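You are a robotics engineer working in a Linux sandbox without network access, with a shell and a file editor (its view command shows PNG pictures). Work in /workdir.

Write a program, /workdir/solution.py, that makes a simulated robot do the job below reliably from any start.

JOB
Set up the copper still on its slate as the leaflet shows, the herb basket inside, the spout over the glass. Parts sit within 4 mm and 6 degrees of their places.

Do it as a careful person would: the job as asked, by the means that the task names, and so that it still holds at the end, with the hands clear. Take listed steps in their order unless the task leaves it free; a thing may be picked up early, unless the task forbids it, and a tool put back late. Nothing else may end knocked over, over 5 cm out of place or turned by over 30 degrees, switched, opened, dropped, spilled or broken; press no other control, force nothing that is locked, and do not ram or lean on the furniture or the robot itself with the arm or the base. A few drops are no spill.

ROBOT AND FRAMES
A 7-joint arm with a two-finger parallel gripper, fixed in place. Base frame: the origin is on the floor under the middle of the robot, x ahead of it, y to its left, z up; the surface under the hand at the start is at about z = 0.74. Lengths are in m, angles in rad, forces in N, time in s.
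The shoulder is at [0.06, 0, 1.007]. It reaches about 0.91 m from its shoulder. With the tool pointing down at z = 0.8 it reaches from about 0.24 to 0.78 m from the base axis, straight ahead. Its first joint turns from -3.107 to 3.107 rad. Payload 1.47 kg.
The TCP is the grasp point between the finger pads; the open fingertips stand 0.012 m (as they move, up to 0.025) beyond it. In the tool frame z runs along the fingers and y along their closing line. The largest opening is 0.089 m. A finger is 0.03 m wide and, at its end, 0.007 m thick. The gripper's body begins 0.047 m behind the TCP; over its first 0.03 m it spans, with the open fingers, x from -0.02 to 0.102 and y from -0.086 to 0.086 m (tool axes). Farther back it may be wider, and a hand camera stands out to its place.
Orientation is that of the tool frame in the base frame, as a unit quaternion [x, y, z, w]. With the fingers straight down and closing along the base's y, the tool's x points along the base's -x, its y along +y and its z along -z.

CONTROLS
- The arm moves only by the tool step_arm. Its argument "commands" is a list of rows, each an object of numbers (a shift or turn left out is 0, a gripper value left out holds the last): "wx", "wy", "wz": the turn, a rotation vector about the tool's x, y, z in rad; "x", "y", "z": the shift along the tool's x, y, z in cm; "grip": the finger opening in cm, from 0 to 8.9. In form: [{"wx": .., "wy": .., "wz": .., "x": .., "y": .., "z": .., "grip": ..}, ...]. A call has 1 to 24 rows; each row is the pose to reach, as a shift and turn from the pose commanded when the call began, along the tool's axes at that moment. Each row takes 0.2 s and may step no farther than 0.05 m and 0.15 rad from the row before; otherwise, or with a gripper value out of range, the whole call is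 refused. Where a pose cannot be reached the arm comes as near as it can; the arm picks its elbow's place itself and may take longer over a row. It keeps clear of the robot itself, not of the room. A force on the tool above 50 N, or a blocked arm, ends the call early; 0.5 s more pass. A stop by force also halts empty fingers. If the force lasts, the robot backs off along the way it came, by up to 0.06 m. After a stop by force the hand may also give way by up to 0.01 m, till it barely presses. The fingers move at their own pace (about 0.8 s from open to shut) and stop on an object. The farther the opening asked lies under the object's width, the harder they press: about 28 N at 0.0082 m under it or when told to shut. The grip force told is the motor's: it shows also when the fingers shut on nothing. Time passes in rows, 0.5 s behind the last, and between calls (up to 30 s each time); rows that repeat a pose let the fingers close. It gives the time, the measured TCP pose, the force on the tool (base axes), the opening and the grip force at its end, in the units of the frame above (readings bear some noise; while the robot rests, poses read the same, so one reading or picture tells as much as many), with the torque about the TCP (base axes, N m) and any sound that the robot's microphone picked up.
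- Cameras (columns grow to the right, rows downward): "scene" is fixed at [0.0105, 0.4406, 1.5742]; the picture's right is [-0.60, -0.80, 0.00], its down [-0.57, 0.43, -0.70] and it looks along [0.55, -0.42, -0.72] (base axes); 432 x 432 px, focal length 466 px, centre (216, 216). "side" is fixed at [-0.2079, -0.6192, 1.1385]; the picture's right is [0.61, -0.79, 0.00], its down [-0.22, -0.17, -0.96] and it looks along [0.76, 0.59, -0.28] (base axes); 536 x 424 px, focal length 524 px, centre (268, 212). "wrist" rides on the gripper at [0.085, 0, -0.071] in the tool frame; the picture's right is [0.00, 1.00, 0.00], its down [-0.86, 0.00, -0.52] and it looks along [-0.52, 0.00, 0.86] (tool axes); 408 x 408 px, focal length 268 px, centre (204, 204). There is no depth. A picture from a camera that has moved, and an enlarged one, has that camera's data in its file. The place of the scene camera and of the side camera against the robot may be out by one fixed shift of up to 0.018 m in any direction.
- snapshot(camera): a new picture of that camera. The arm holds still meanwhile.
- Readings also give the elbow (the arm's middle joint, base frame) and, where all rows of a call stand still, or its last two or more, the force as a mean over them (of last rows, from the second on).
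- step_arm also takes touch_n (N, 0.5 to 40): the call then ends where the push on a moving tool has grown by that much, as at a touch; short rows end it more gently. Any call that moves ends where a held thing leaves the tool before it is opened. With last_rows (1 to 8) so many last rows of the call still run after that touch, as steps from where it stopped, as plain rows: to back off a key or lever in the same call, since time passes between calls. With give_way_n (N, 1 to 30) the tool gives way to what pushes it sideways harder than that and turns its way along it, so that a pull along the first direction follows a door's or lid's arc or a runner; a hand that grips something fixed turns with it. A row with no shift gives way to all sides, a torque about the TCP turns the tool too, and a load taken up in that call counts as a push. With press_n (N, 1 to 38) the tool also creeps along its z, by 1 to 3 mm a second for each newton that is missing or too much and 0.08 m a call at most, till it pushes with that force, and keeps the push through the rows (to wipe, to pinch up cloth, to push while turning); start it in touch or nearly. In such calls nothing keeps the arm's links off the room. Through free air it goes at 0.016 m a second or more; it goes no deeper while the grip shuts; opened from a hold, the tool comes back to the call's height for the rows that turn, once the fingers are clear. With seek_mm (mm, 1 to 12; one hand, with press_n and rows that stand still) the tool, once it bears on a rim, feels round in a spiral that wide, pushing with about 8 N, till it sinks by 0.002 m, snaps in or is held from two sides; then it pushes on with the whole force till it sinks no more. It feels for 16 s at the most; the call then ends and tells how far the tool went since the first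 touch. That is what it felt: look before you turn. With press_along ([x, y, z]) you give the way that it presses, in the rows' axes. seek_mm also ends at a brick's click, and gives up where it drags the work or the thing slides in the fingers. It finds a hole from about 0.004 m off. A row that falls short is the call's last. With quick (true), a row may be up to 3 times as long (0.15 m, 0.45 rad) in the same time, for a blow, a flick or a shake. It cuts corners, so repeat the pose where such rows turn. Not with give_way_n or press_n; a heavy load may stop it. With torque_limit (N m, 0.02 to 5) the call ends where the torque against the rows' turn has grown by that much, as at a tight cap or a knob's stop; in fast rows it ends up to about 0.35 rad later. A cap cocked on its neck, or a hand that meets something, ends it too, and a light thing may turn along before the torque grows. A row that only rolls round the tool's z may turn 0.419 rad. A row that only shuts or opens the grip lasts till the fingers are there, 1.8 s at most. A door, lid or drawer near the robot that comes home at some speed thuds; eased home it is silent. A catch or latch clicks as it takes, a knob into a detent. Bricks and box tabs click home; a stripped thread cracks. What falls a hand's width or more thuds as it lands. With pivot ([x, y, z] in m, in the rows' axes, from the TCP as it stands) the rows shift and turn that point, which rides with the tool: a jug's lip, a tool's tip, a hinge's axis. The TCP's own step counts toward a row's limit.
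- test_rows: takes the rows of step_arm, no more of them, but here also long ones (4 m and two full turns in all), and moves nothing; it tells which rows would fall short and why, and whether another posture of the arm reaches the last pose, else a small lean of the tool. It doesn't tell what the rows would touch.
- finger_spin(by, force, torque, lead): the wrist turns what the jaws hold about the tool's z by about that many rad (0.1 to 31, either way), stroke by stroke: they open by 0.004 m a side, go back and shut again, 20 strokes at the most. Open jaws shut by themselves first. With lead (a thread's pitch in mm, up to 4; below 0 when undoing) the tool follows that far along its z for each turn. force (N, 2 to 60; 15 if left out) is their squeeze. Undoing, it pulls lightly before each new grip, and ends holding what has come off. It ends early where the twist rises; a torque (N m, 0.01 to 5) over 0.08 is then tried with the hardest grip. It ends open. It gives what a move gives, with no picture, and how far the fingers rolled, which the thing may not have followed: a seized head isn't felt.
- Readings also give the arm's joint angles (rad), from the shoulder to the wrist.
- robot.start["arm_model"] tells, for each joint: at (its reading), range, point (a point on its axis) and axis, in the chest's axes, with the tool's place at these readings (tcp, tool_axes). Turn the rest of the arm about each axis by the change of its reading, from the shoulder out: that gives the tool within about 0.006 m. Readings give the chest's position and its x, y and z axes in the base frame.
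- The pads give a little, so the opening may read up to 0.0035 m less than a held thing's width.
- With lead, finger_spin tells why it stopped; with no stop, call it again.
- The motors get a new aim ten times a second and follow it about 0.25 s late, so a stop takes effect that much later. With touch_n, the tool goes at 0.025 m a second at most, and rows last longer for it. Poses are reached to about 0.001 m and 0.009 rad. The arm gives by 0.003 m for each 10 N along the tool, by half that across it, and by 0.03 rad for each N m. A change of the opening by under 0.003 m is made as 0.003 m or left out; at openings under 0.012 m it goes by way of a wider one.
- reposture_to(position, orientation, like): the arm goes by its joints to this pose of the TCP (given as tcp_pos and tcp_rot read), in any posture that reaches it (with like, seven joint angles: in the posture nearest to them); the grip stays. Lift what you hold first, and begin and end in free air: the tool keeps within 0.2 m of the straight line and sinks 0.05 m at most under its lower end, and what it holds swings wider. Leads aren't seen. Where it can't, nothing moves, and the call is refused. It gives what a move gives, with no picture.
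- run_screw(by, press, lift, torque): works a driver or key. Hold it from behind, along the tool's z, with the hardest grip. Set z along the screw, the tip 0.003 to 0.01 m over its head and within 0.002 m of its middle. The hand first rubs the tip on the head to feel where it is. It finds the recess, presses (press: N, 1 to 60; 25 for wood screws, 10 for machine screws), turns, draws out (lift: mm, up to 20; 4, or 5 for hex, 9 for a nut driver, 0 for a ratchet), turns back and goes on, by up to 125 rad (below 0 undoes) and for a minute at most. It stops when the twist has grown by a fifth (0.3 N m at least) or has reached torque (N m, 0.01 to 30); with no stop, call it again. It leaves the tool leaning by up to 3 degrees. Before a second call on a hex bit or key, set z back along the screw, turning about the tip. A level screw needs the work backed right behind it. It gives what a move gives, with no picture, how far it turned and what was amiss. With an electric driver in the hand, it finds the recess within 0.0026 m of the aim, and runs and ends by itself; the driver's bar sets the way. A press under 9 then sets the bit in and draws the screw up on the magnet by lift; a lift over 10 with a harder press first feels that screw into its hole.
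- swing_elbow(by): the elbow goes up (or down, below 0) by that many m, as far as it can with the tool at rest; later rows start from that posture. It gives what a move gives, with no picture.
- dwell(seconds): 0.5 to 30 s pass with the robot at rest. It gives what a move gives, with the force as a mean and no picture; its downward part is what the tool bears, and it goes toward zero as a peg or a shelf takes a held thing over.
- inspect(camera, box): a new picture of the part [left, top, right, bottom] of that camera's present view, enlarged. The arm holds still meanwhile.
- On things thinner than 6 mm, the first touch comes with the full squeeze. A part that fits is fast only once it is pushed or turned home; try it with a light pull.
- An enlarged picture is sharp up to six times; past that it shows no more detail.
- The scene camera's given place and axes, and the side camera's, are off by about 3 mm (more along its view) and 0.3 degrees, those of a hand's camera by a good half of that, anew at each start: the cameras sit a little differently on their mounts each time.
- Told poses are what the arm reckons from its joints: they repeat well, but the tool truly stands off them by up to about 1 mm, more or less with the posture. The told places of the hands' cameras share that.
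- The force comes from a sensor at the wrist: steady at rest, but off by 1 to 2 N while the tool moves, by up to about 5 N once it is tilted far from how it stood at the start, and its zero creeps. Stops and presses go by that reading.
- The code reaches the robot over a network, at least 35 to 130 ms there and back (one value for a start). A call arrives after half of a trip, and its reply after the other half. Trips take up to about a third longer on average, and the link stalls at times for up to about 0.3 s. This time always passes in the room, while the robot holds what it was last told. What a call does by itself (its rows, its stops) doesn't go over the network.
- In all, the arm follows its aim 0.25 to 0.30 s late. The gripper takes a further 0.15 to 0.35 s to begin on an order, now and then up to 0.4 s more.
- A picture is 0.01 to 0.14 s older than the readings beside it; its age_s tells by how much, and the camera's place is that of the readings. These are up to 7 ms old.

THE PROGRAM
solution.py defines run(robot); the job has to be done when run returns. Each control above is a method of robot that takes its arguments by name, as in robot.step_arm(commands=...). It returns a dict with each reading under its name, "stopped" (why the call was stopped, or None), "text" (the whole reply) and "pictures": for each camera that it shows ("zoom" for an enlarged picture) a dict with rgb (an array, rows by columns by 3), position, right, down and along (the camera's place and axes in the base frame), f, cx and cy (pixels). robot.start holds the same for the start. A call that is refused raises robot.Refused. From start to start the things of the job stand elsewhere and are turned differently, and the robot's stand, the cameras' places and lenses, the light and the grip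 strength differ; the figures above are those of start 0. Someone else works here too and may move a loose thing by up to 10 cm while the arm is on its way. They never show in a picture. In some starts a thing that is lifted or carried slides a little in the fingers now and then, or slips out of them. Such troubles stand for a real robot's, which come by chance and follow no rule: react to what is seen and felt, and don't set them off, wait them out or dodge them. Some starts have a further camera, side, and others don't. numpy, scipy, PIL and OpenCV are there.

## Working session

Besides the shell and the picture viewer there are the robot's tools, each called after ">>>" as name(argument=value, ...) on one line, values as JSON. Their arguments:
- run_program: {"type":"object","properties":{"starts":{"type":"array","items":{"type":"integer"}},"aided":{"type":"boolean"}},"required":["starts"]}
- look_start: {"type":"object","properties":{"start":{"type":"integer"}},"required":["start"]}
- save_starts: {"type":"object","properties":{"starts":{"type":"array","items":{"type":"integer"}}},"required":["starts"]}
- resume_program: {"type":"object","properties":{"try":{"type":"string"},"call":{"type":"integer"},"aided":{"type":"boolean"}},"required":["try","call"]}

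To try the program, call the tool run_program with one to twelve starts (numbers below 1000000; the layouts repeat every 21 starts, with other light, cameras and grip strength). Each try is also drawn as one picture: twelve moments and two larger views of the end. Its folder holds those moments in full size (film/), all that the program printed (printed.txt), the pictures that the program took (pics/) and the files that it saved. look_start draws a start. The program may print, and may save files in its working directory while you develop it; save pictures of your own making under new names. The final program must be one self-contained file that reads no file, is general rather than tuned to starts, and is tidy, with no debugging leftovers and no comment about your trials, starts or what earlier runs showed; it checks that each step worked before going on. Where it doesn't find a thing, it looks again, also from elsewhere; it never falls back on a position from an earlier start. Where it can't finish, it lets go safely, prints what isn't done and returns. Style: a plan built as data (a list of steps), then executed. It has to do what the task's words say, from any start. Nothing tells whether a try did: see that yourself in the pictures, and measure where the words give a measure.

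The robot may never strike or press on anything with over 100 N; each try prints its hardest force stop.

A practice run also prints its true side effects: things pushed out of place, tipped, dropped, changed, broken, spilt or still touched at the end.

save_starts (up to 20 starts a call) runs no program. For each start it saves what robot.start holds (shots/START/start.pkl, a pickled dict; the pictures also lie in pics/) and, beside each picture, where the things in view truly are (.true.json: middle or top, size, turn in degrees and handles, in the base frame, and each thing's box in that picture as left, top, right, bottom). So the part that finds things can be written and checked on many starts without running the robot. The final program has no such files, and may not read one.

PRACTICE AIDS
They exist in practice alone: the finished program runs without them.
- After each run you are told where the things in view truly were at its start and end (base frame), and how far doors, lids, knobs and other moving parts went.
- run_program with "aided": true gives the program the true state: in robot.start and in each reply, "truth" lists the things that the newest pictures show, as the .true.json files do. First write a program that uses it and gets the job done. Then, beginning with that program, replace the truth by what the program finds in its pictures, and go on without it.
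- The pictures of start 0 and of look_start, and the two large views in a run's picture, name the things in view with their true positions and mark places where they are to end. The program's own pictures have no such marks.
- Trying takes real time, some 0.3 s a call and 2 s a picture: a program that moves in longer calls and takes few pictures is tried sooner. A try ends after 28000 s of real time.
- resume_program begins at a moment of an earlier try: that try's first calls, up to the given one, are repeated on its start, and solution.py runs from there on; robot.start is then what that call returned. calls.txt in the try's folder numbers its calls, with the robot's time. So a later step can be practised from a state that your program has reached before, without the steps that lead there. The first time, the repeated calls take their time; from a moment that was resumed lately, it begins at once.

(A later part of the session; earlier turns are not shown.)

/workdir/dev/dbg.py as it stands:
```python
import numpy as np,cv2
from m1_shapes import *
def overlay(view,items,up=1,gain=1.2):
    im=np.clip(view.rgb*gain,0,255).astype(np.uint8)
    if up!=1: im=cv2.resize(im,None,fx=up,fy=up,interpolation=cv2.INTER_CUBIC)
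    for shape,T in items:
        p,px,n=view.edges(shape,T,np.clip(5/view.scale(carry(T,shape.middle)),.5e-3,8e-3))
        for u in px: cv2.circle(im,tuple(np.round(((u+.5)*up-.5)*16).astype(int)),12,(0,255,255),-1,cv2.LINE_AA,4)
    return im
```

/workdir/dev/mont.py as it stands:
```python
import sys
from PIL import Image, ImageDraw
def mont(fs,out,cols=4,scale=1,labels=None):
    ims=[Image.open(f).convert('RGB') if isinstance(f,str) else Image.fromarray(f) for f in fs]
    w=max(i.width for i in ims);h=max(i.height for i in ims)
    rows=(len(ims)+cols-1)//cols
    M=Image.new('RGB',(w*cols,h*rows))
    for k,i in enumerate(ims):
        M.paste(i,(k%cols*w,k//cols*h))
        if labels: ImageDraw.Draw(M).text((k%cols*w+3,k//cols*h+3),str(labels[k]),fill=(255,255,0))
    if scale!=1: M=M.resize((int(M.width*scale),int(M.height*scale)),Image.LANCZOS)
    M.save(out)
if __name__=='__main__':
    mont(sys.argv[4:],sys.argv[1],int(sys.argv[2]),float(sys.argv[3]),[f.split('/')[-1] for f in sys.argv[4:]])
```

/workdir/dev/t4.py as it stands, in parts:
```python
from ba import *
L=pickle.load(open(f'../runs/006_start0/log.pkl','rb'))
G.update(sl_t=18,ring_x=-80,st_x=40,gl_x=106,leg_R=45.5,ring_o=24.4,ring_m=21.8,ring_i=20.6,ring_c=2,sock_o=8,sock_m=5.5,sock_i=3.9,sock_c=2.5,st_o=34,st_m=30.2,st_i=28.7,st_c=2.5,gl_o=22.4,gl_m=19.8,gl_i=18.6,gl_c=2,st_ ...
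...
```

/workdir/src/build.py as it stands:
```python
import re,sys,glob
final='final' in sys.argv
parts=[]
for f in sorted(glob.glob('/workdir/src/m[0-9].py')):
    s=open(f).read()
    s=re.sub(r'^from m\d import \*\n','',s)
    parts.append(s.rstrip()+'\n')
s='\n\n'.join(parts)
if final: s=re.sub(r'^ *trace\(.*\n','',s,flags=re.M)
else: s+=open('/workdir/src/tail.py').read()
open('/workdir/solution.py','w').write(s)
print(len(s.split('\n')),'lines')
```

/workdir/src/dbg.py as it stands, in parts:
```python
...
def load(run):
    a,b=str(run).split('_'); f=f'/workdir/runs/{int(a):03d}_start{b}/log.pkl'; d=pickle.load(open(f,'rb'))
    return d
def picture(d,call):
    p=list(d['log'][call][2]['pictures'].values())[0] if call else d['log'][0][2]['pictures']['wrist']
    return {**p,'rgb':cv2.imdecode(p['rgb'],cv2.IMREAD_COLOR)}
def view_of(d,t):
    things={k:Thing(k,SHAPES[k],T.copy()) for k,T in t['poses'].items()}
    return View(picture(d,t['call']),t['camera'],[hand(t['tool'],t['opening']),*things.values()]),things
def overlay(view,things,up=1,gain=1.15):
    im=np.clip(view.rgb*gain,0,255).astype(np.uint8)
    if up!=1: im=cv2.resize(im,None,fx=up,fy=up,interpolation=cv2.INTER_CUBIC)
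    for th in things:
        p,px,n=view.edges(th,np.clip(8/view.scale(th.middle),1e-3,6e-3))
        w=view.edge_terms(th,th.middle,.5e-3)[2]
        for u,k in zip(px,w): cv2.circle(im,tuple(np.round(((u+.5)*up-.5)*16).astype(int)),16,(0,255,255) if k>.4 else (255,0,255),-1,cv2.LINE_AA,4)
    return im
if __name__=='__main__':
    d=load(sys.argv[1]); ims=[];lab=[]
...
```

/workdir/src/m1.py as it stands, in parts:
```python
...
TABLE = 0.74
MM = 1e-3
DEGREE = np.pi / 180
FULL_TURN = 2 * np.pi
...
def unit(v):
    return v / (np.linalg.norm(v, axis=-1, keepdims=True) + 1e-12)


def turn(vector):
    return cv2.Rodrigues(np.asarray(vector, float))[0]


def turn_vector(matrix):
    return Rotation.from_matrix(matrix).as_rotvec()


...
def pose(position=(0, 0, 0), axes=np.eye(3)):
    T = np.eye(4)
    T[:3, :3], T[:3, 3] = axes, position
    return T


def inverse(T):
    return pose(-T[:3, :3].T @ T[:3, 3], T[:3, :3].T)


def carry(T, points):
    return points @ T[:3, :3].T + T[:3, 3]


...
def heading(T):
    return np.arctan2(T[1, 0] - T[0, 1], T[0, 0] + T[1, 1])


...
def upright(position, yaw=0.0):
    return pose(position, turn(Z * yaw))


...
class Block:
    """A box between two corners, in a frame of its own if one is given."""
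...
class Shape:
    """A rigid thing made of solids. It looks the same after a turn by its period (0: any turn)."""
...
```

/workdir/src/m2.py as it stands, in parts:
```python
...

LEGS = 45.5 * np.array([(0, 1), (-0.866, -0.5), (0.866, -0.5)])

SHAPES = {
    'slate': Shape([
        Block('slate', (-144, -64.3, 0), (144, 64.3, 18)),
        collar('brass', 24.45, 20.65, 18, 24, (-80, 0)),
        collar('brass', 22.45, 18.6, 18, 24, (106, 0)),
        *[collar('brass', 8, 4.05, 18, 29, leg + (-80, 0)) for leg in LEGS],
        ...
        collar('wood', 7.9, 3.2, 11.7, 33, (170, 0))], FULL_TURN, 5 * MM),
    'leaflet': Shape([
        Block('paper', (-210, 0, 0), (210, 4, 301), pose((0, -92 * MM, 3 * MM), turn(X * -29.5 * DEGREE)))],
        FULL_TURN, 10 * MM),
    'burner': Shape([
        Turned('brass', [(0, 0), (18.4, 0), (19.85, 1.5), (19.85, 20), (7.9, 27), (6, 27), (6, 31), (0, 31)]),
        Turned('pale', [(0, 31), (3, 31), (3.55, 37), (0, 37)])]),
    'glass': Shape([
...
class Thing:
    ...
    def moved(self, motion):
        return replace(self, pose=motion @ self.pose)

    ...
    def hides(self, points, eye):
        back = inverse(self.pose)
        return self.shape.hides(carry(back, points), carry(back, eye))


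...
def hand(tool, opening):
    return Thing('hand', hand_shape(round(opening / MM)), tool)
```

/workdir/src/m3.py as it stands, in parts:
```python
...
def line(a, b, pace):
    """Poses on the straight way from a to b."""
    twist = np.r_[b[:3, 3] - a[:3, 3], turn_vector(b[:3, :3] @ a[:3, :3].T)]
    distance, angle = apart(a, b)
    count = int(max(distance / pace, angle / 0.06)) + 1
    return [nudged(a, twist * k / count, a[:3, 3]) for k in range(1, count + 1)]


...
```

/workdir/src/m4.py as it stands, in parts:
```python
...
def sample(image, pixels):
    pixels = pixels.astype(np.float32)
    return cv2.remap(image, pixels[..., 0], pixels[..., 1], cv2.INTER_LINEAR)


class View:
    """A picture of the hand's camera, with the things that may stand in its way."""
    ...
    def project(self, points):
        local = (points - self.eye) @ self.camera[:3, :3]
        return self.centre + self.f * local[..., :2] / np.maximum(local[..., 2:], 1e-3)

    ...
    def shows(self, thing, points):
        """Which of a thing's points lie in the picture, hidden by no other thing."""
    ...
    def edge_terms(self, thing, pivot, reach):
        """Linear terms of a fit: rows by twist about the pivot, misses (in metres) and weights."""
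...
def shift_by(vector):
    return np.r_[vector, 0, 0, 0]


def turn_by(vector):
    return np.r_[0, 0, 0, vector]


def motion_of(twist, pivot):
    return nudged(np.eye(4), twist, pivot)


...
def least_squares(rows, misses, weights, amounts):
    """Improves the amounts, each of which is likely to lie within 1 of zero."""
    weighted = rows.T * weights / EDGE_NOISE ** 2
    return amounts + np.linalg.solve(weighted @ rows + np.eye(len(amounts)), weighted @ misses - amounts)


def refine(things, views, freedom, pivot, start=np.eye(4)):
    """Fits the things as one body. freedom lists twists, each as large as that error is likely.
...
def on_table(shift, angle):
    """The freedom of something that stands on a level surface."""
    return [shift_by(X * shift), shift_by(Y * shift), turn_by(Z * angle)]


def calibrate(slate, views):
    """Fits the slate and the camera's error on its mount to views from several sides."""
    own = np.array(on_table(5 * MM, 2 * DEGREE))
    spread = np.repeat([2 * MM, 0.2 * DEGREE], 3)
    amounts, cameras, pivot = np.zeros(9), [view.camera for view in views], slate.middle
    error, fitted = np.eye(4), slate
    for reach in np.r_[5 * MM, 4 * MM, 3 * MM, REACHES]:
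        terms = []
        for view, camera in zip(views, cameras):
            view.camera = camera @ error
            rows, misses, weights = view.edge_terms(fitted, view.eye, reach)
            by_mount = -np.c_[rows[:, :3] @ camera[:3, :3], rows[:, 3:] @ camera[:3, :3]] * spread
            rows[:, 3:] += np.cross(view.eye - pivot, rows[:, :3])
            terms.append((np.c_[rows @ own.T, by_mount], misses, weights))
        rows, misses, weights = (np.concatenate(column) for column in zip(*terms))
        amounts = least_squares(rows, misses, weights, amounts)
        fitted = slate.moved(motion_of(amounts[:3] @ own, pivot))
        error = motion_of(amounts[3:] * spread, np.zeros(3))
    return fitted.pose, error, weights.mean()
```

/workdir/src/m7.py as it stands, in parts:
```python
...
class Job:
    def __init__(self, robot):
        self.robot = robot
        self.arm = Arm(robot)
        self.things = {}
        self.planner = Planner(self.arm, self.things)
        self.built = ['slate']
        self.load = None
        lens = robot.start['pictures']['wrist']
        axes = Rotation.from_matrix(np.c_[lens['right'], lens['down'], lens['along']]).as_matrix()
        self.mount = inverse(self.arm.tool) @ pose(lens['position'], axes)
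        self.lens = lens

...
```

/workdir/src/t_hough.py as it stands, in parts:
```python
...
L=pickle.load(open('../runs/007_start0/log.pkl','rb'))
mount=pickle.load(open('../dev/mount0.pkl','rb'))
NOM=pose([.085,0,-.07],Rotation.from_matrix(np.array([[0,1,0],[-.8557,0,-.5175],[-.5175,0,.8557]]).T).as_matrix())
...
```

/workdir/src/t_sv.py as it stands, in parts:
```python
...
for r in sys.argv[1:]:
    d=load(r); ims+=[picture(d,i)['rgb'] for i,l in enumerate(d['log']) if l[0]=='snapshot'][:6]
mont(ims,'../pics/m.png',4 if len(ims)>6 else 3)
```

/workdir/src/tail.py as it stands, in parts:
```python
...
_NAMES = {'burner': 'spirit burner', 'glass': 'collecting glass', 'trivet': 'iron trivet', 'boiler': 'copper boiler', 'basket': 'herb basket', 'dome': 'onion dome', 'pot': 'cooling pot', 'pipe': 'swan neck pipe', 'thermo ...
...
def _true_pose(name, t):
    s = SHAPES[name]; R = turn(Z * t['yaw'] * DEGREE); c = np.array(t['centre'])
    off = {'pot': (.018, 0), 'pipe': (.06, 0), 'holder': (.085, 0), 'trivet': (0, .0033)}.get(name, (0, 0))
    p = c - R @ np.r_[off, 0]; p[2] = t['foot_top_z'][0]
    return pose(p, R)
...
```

View /workdir/pics/m.png

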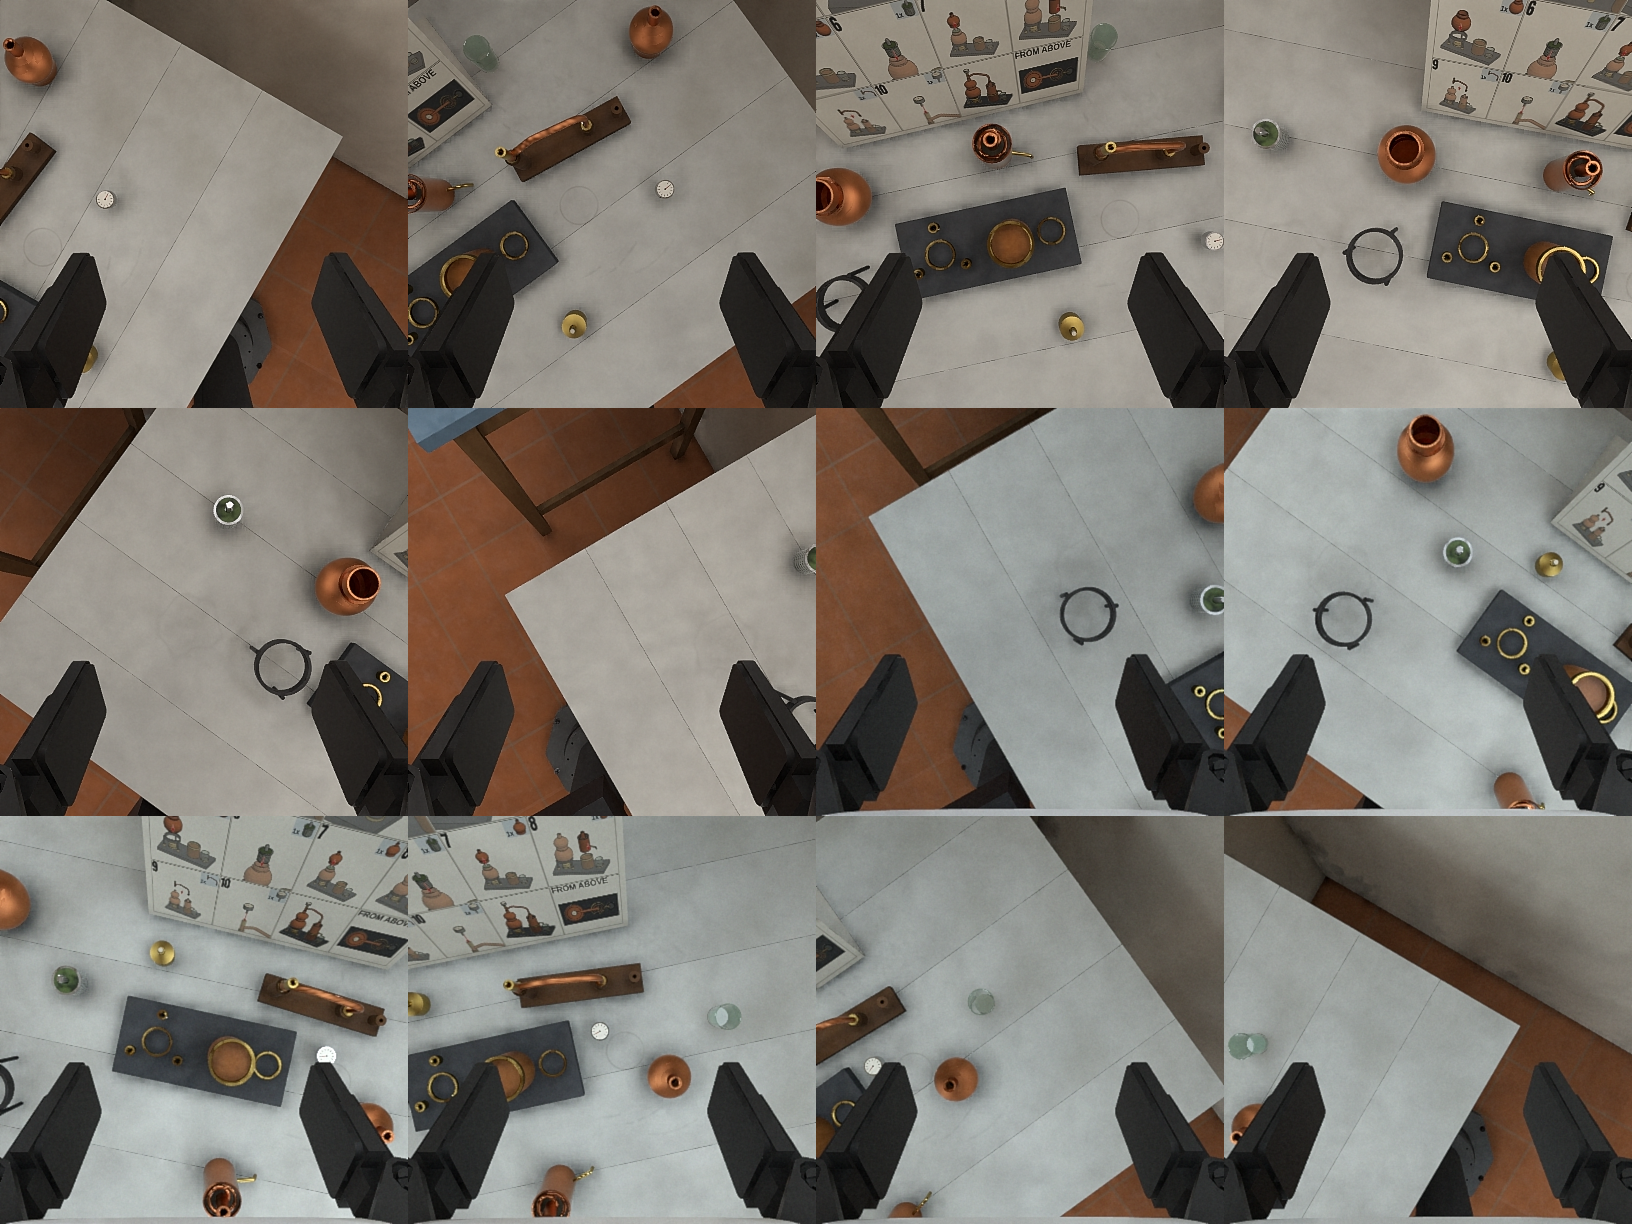

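```bash
cd /workdir/src; cat > t_leaf.py <<'EOF'
from dbg import *
L=pickle.load(open('../runs/006_start0/log.pkl','rb'))
mount=pickle.load(open('../dev/mount0.pkl','rb'))
NOM=pose([.085,0,-.07],Rotation.from_matrix(np.array([[0,1,0],[-.8557,0,-.5175],[-.5175,0,.8557]]).T).as_matrix())
v=View(L[21]['pic'],pose(L[21]['p'],L[21]['R'])@NOM@mount,[])
T=upright((.866,-.003,.74),-91*DEGREE)
# board plane from its four corners (PnP with a 420 x 297 sheet is only a guess; fit the height too)
v0=View(L[20]['pic'],v.camera,[])
px=np.array([(291,80),(102,181),(119,329),(383,258)],float)
from scipy.optimize import least_squares as ls
def frame(a): return upright((a[0],a[1],.74),a[2])@pose((0,-.092,a[5]),turn(X*a[3]))
def res(a): return (v0.project(carry(frame(a),np.array([(-.21,0,0),(.21,0,0),(.21,0,a[4]),(-.21,0,a[4])])))-px).ravel()
r=ls(res,[.866,-.003,-1.59,-.5,.3,.003]); print(r.x,r.x[2:4]/DEGREE,r.fun, r.x[4]*np.cos(r.x[3])+r.x[5])
F=frame(r.x); xs=np.arange(-230,230,.5); zs=np.arange(320,-20,-.5)
P=np.stack(np.broadcast_arrays(xs[None],0.,zs[:,None]),-1)*MM
im=np.clip(sample(v.rgb,v.project(carry(F,P)))*1.4,0,255).astype(np.uint8)
for x in range(-200,201,50): cv2.putText(im,str(x),(int((x+230)*2)-10,675),0,.4,(255,0,0)); cv2.line(im,(int((x+230)*2),645),(int((x+230)*2),660),(255,0,0))
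for z in range(0,301,50): cv2.putText(im,str(z),(0,int((320-z)*2)),0,.4,(255,0,0)); cv2.line(im,(22,int((320-z)*2)),(36,int((320-z)*2)),(255,0,0))
mont([im],'../pics/m.png',1)
g=im.astype(float).mean(2)
from scipy.signal import find_peaks
from scipy.ndimage import gaussian_filter1d as gf
c=np.median(g[200:620],0); k=find_peaks(gf(c,6)-c,height=6)[0]; print(xs[k])
c=np.median(g[:,80:800],1); k=find_peaks(gf(c,6)-c,height=6)[0]; print(zs[k])
EOF
python t_leaf.py
```

```text
[ 0.87 -0.   -1.59 -0.51  0.3   0.  ] [-90.88 -29.11] [ 1.29 -0.16  0.11 -0.55  0.2   1.82 -1.17 -0.86] 0.26509899538201737
[-213.  -202.  -167.5 -101.5  -54.   -51.5  -45.   -43.5    1.    27.    29.    40.5   43.    55.    62.5  103.5  129.   133.5  139.5  145.5  157.   158.5  162.5  166.
  170.   179.   182.5  187.5  191.5  205.5  217.   218. ]
[303.5 271.  222.5 215.  212.5 185.5 119.  114.  109.  106.   94.   27.5  22.5   5.   -4.5]
```

View /workdir/pics/m.png

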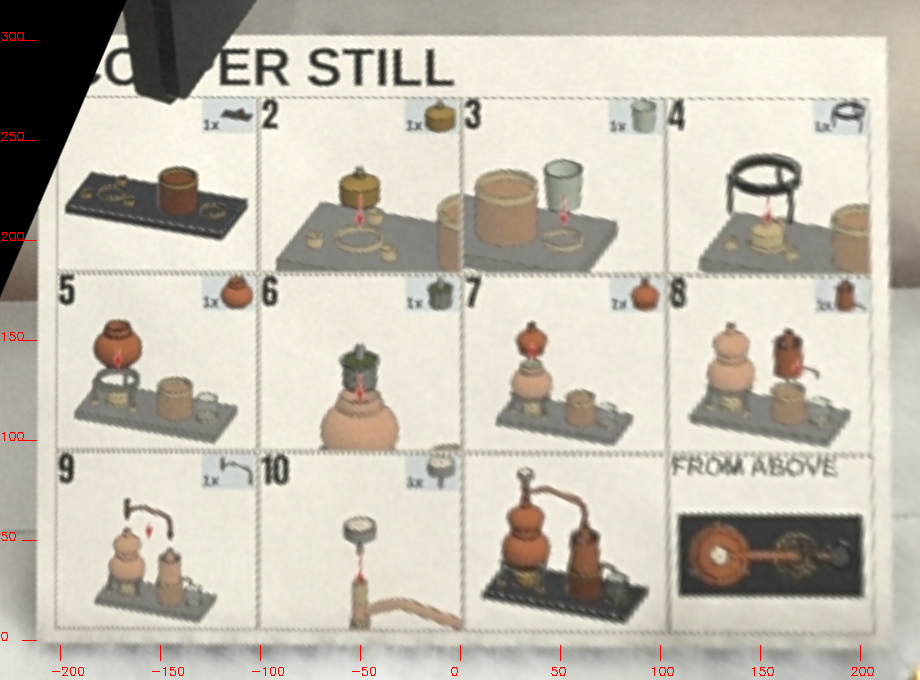

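```bash
cd /workdir/src; python - <<'EOF'
s=open('m2.py').read()
a=s.index("    'leaflet': Shape(["); b=s.index("    'burner': Shape([")
s=s[:a]+"""    'leaflet': Shape([
        Block('paper', (-210, 0, 0), (210, 4, 297), SHEET),
        panel('paper', -202, 6, 202, 94), panel('paper', -202, 181, 202, 268),
        panel('paper', -101, 6, 0, 268), panel('paper', 101, 6, 202, 268),
        panel('slate', 108, 23, 198, 63)], FULL_TURN, 10 * MM),
"""+s[b:]
s=s.replace("""LEGS = 45.5""","""def panel(colour, left, bottom, right, top):
    \"\"\"A rectangle printed on the leaflet.\"\"\"
    return Block(colour, (left, -0.1, bottom), (right, 0, top), SHEET)


SHEET = pose((0, -92 * MM, 4 * MM), turn(X * -29 * DEGREE))
LEGS = 45.5""")
open('m2.py','w').write(s)
s=open('m4.py').read()
s=s[:s.index("def calibrate(")]+'''def any_way(shift, angle):
    return [shift_by(axis * shift) for axis in (X, Y, Z)] + [turn_by(axis * angle) for axis in (X, Y, Z)]


def calibrate(sightings):
    """Finds a standing thing's pose and the camera's error on its mount, from views of several sides.

    Each sighting is a view and the thing as it seems to stand in that view."""
    first = sightings[0][1]
    own, spread = np.array(on_table(10 * MM, 2 * DEGREE)), np.repeat([3 * MM, 0.3 * DEGREE], 3)
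    terms = []
    for view, thing in sightings:
        thing = thing.moved(refine([thing], [view], any_way(3 * MM, 0.3 * DEGREE), thing.middle)[0])
        rows, misses, weights = view.edge_terms(thing, view.eye, 0)
        motion, axes = thing.pose @ inverse(first.pose), view.camera[:3, :3]
        misses += rows @ np.r_[carry(motion, view.eye) - view.eye, turn_vector(motion[:3, :3])]
        by_mount = -np.c_[rows[:, :3] @ axes, rows[:, 3:] @ axes] * spread
        rows[:, 3:] += np.cross(view.eye - first.middle, rows[:, :3])
        terms.append((np.c_[rows @ own.T, by_mount], misses, weights))
    amounts = least_squares(*(np.concatenate(column) for column in zip(*terms)), np.zeros(9))
    return motion_of(amounts[:3] @ own, first.middle) @ first.pose, motion_of(amounts[3:] * spread, np.zeros(3))
'''
open('m4.py','w').write(s)
EOF
python build.py; cat > t_cal.py <<'EOF'
from dbg import *
def truth_things(d):
    T={}
    for l in d['log'][:24]:
        for t in l[2].get('truth') or []: T.setdefault(t['name'],t)
    return {k:Thing(k,SHAPES[k],S._true_pose(k,T[v])) for k,v in S._NAMES.items() if v in T}
def survey_views(d,n=6):
    st=d['log'][0][2]; lens=st['pictures']['wrist']
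    tool=pose(st['tcp_pos'],Rotation.from_quat(st['tcp_rot']).as_matrix())
    mount=inverse(tool)@pose(lens['position'],Rotation.from_matrix(np.c_[lens['right'],lens['down'],lens['along']]).as_matrix())
    out=[]
    for i,l in enumerate(d['log']):
        if l[0]=='snapshot' and len(out)<n:
            r=d['log'][i-1][2]; tool=pose(r['tcp_pos'],Rotation.from_quat(r['tcp_rot']).as_matrix())
            out.append(View(picture(d,i),tool@mount,[hand(tool,r['width'])]))
    return out
def cal(d,verbose=True):
    ts=[t for t in d['trace'] if t['what']=='measure'][:4]; si=[]
    for t in ts:
        v,th=view_of(d,t); v.camera=t['camera']; si.append((v,th['slate'].moved(t['motion'])))
    T,err=calibrate(si); sl=Thing('slate',SHAPES['slate'],T)
    for v,_ in si: v.camera=v.camera@err
    if verbose: print(T[:3,3]*1000,heading(T)/DEGREE,err[:3,3]/MM,turn_vector(err[:3,:3])/DEGREE,[round(v.edge_terms(sl,sl.middle,0)[2].mean(),2) for v,_ in si])
    return err
if __name__=='__main__':
  feats={}; ims=[]
  for r in ('9_0','9_1','9_2','9_3'):
    d=load(r); err=cal(d); th=truth_things(d); vs=survey_views(d)
    for v in vs: v.camera=v.camera@err; v.screens+=list(th.values())
    lf=th['leaflet']; piv=carry(lf.pose,SHEET[:3,3])
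    m,sh=refine([lf],vs,any_way(3*MM,1*DEGREE),piv); m,sh=refine([lf],vs,any_way(3*MM,1*DEGREE),piv,m)
    print('leaflet',(carry(m,piv)-piv)@lf.pose[:3,:3]/MM,turn_vector(m[:3,:3])@lf.pose[:3,:3]/DEGREE,sh)
    ims.append(overlay(vs[2],[lf.moved(m)],2))
    grid=np.array([(x,y,TABLE) for x in np.arange(.3,.8,.01) for y in np.arange(-.55,.55,.01)]); tb=Thing('t',None,None)
    for v in vs:
        ok=v.shows(tb,grid); c=sample(v.tone,v.project(grid[ok])[None])[0]; ref=np.median(c,0)
        f=lambda c:np.c_[(c-ref).mean(1),(c-ref)[:,0]-(c-ref)[:,1],(c-ref)[:,1]-(c-ref)[:,2]]
        feats.setdefault('table',[]).append(f(c))
        for t in th.values():
            P=t.points; N=t.shape.normals@t.pose[:3,:3].T; ok=(unit(v.eye-P)*N).sum(1)>.35
            ok[ok]=v.shows(t,P[ok]); ok[ok]=~t.hides(P[ok],v.eye)
            for col in set(t.shape.colours[ok]):
                k=ok&(t.shape.colours==col); feats.setdefault(col+' '+t.name,[]).append(f(sample(v.tone,v.project(P[k])[None])[0]))
    print(np.exp(ref)-25)
  for k in sorted(feats):
    F=np.concatenate(feats[k]); print('%-20s'%k,len(F),*[np.percentile(F[:,j],[10,50,90]) for j in range(3)])
  mont(ims[1::2],'../pics/m.png',2)
EOF
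python t_cal.py | sed 's/np.float[0-9]*//g'
```

```text
1175 lines
[549.85   0.16 740.  ] -90.16491422306716 [ 1.03  0.21 -0.7 ] [-0.18 -0.35  0.14] [(0.79), (0.84), (0.83), (0.81)]
leaflet [-0.13 -2.02 -0.43] [-0.67 -0.09 -0.43] 0.7362606425572983
[169.39 169.63 164.61]
[550.42 -49.41 740.  ] -89.22947530068441 [-3.7  -0.34  3.28] [ 0.06  0.37 -0.6 ] [(0.88), (0.88), (0.85), (0.86)]
leaflet [-0.12  0.33  0.38] [ 0.22 -0.55  0.03] 0.6169548467364294
[166.94 161.96 153.2 ]
[550.58 149.97 740.  ] -88.99989185423385 [-1.4  -2.63 -4.6 ] [-0.38  0.3  -0.9 ] [(0.75), (0.72), (0.78), (0.76)]
leaflet [-1.48  0.27 -0.85] [ 0.65 -0.52  0.05] 0.6073567412576802
[136.72 139.15 140.98]
[549.8  100.26 740.  ] -89.80398241356295 [ 1.62  0.42 -1.18] [-0.23  0.22 -0.17] [(0.83), (0.84), (0.84), (0.79)]
leaflet [-1.52 -1.22 -0.49] [-0.61  0.09 -0.2 ] 0.69317743827589
[154.88 159.76 156.4 ]
brass burner         1932 [-0.7  -0.4  -0.08] [0.07 0.13 0.17] [0.16 0.41 0.47]
brass pipe           466 [-1.1  -0.68 -0.18] [0.12 0.2  0.32] [0.21 0.34 0.45]
brass pot            225 [-0.73 -0.41 -0.13] [0.04 0.09 0.17] [0.08 0.24 0.36]
brass slate          2444 [-1.09 -0.75 -0.26] [0.08 0.13 0.23] [0.14 0.3  0.45]
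copper boiler        8586 [-1.52 -0.64 -0.35] [0.33 0.4  0.65] [0.12 0.3  0.35]
copper dome          4819 [-0.79 -0.57 -0.28] [0.22 0.4  0.43] [0.13 0.31 0.35]
copper pipe          1164 [-0.9  -0.58 -0.24] [0.22 0.36 0.41] [0.16 0.29 0.36]
copper pot           6242 [-1.2  -0.63 -0.42] [0.18 0.31 0.44] [0.09 0.2  0.29]
copper slate         1231 [-1.02 -0.74 -0.52] [0.24 0.34 0.37] [0.16 0.35 0.42]
glass glass          2529 [-0.39 -0.25 -0.09] [-0.1  -0.06 -0.03] [0.02 0.06 0.08]
herb basket          993 [-0.82 -0.65 -0.39] [-0.12 -0.1  -0.04] [0.09 0.2  0.28]
iron trivet          2562 [-1.09 -0.9  -0.46] [-0.01  0.    0.02] [-0.02 -0.01  0.01]
mesh basket          590 [-0.48 -0.39 -0.29] [-0.02 -0.01 -0.  ] [-0.01  0.    0.01]
mesh thermometer     1118 [-0.28  0.17  0.31] [-0.    0.01  0.03] [-0.01  0.01  0.03]
pale basket          1157 [-0.66 -0.25  0.15] [-0.06 -0.01  0.01] [-0.02  0.03  0.15]
pale burner          35 [-0.52 -0.01  0.1 ] [0.05 0.07 0.13] [0.08 0.13 0.3 ]
pale thermometer     652 [0.06 0.21 0.31] [0.01 0.02 0.03] [-0.01  0.02  0.03]
paper leaflet        12765 [-0.73 -0.09 -0.02] [0.01 0.02 0.08] [0.02 0.03 0.07]
red thermometer      114 [0.04 0.18 0.27] [0.01 0.04 0.05] [-0.    0.02  0.03]
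slate leaflet        518 [-1.08 -0.83 -0.05] [-0.01  0.02  0.21] [-0.01  0.03  0.12]
slate slate          14917 [-0.95 -0.8  -0.66] [-0.03 -0.01  0.02] [-0.06 -0.05  0.  ]
table                46299 [-0.15 -0.    0.09] [-0.01 -0.    0.01] [-0.01 -0.    0.01]
wood holder          4639 [-1.1  -0.9  -0.56] [0.09 0.22 0.25] [0.06 0.18 0.23]
```

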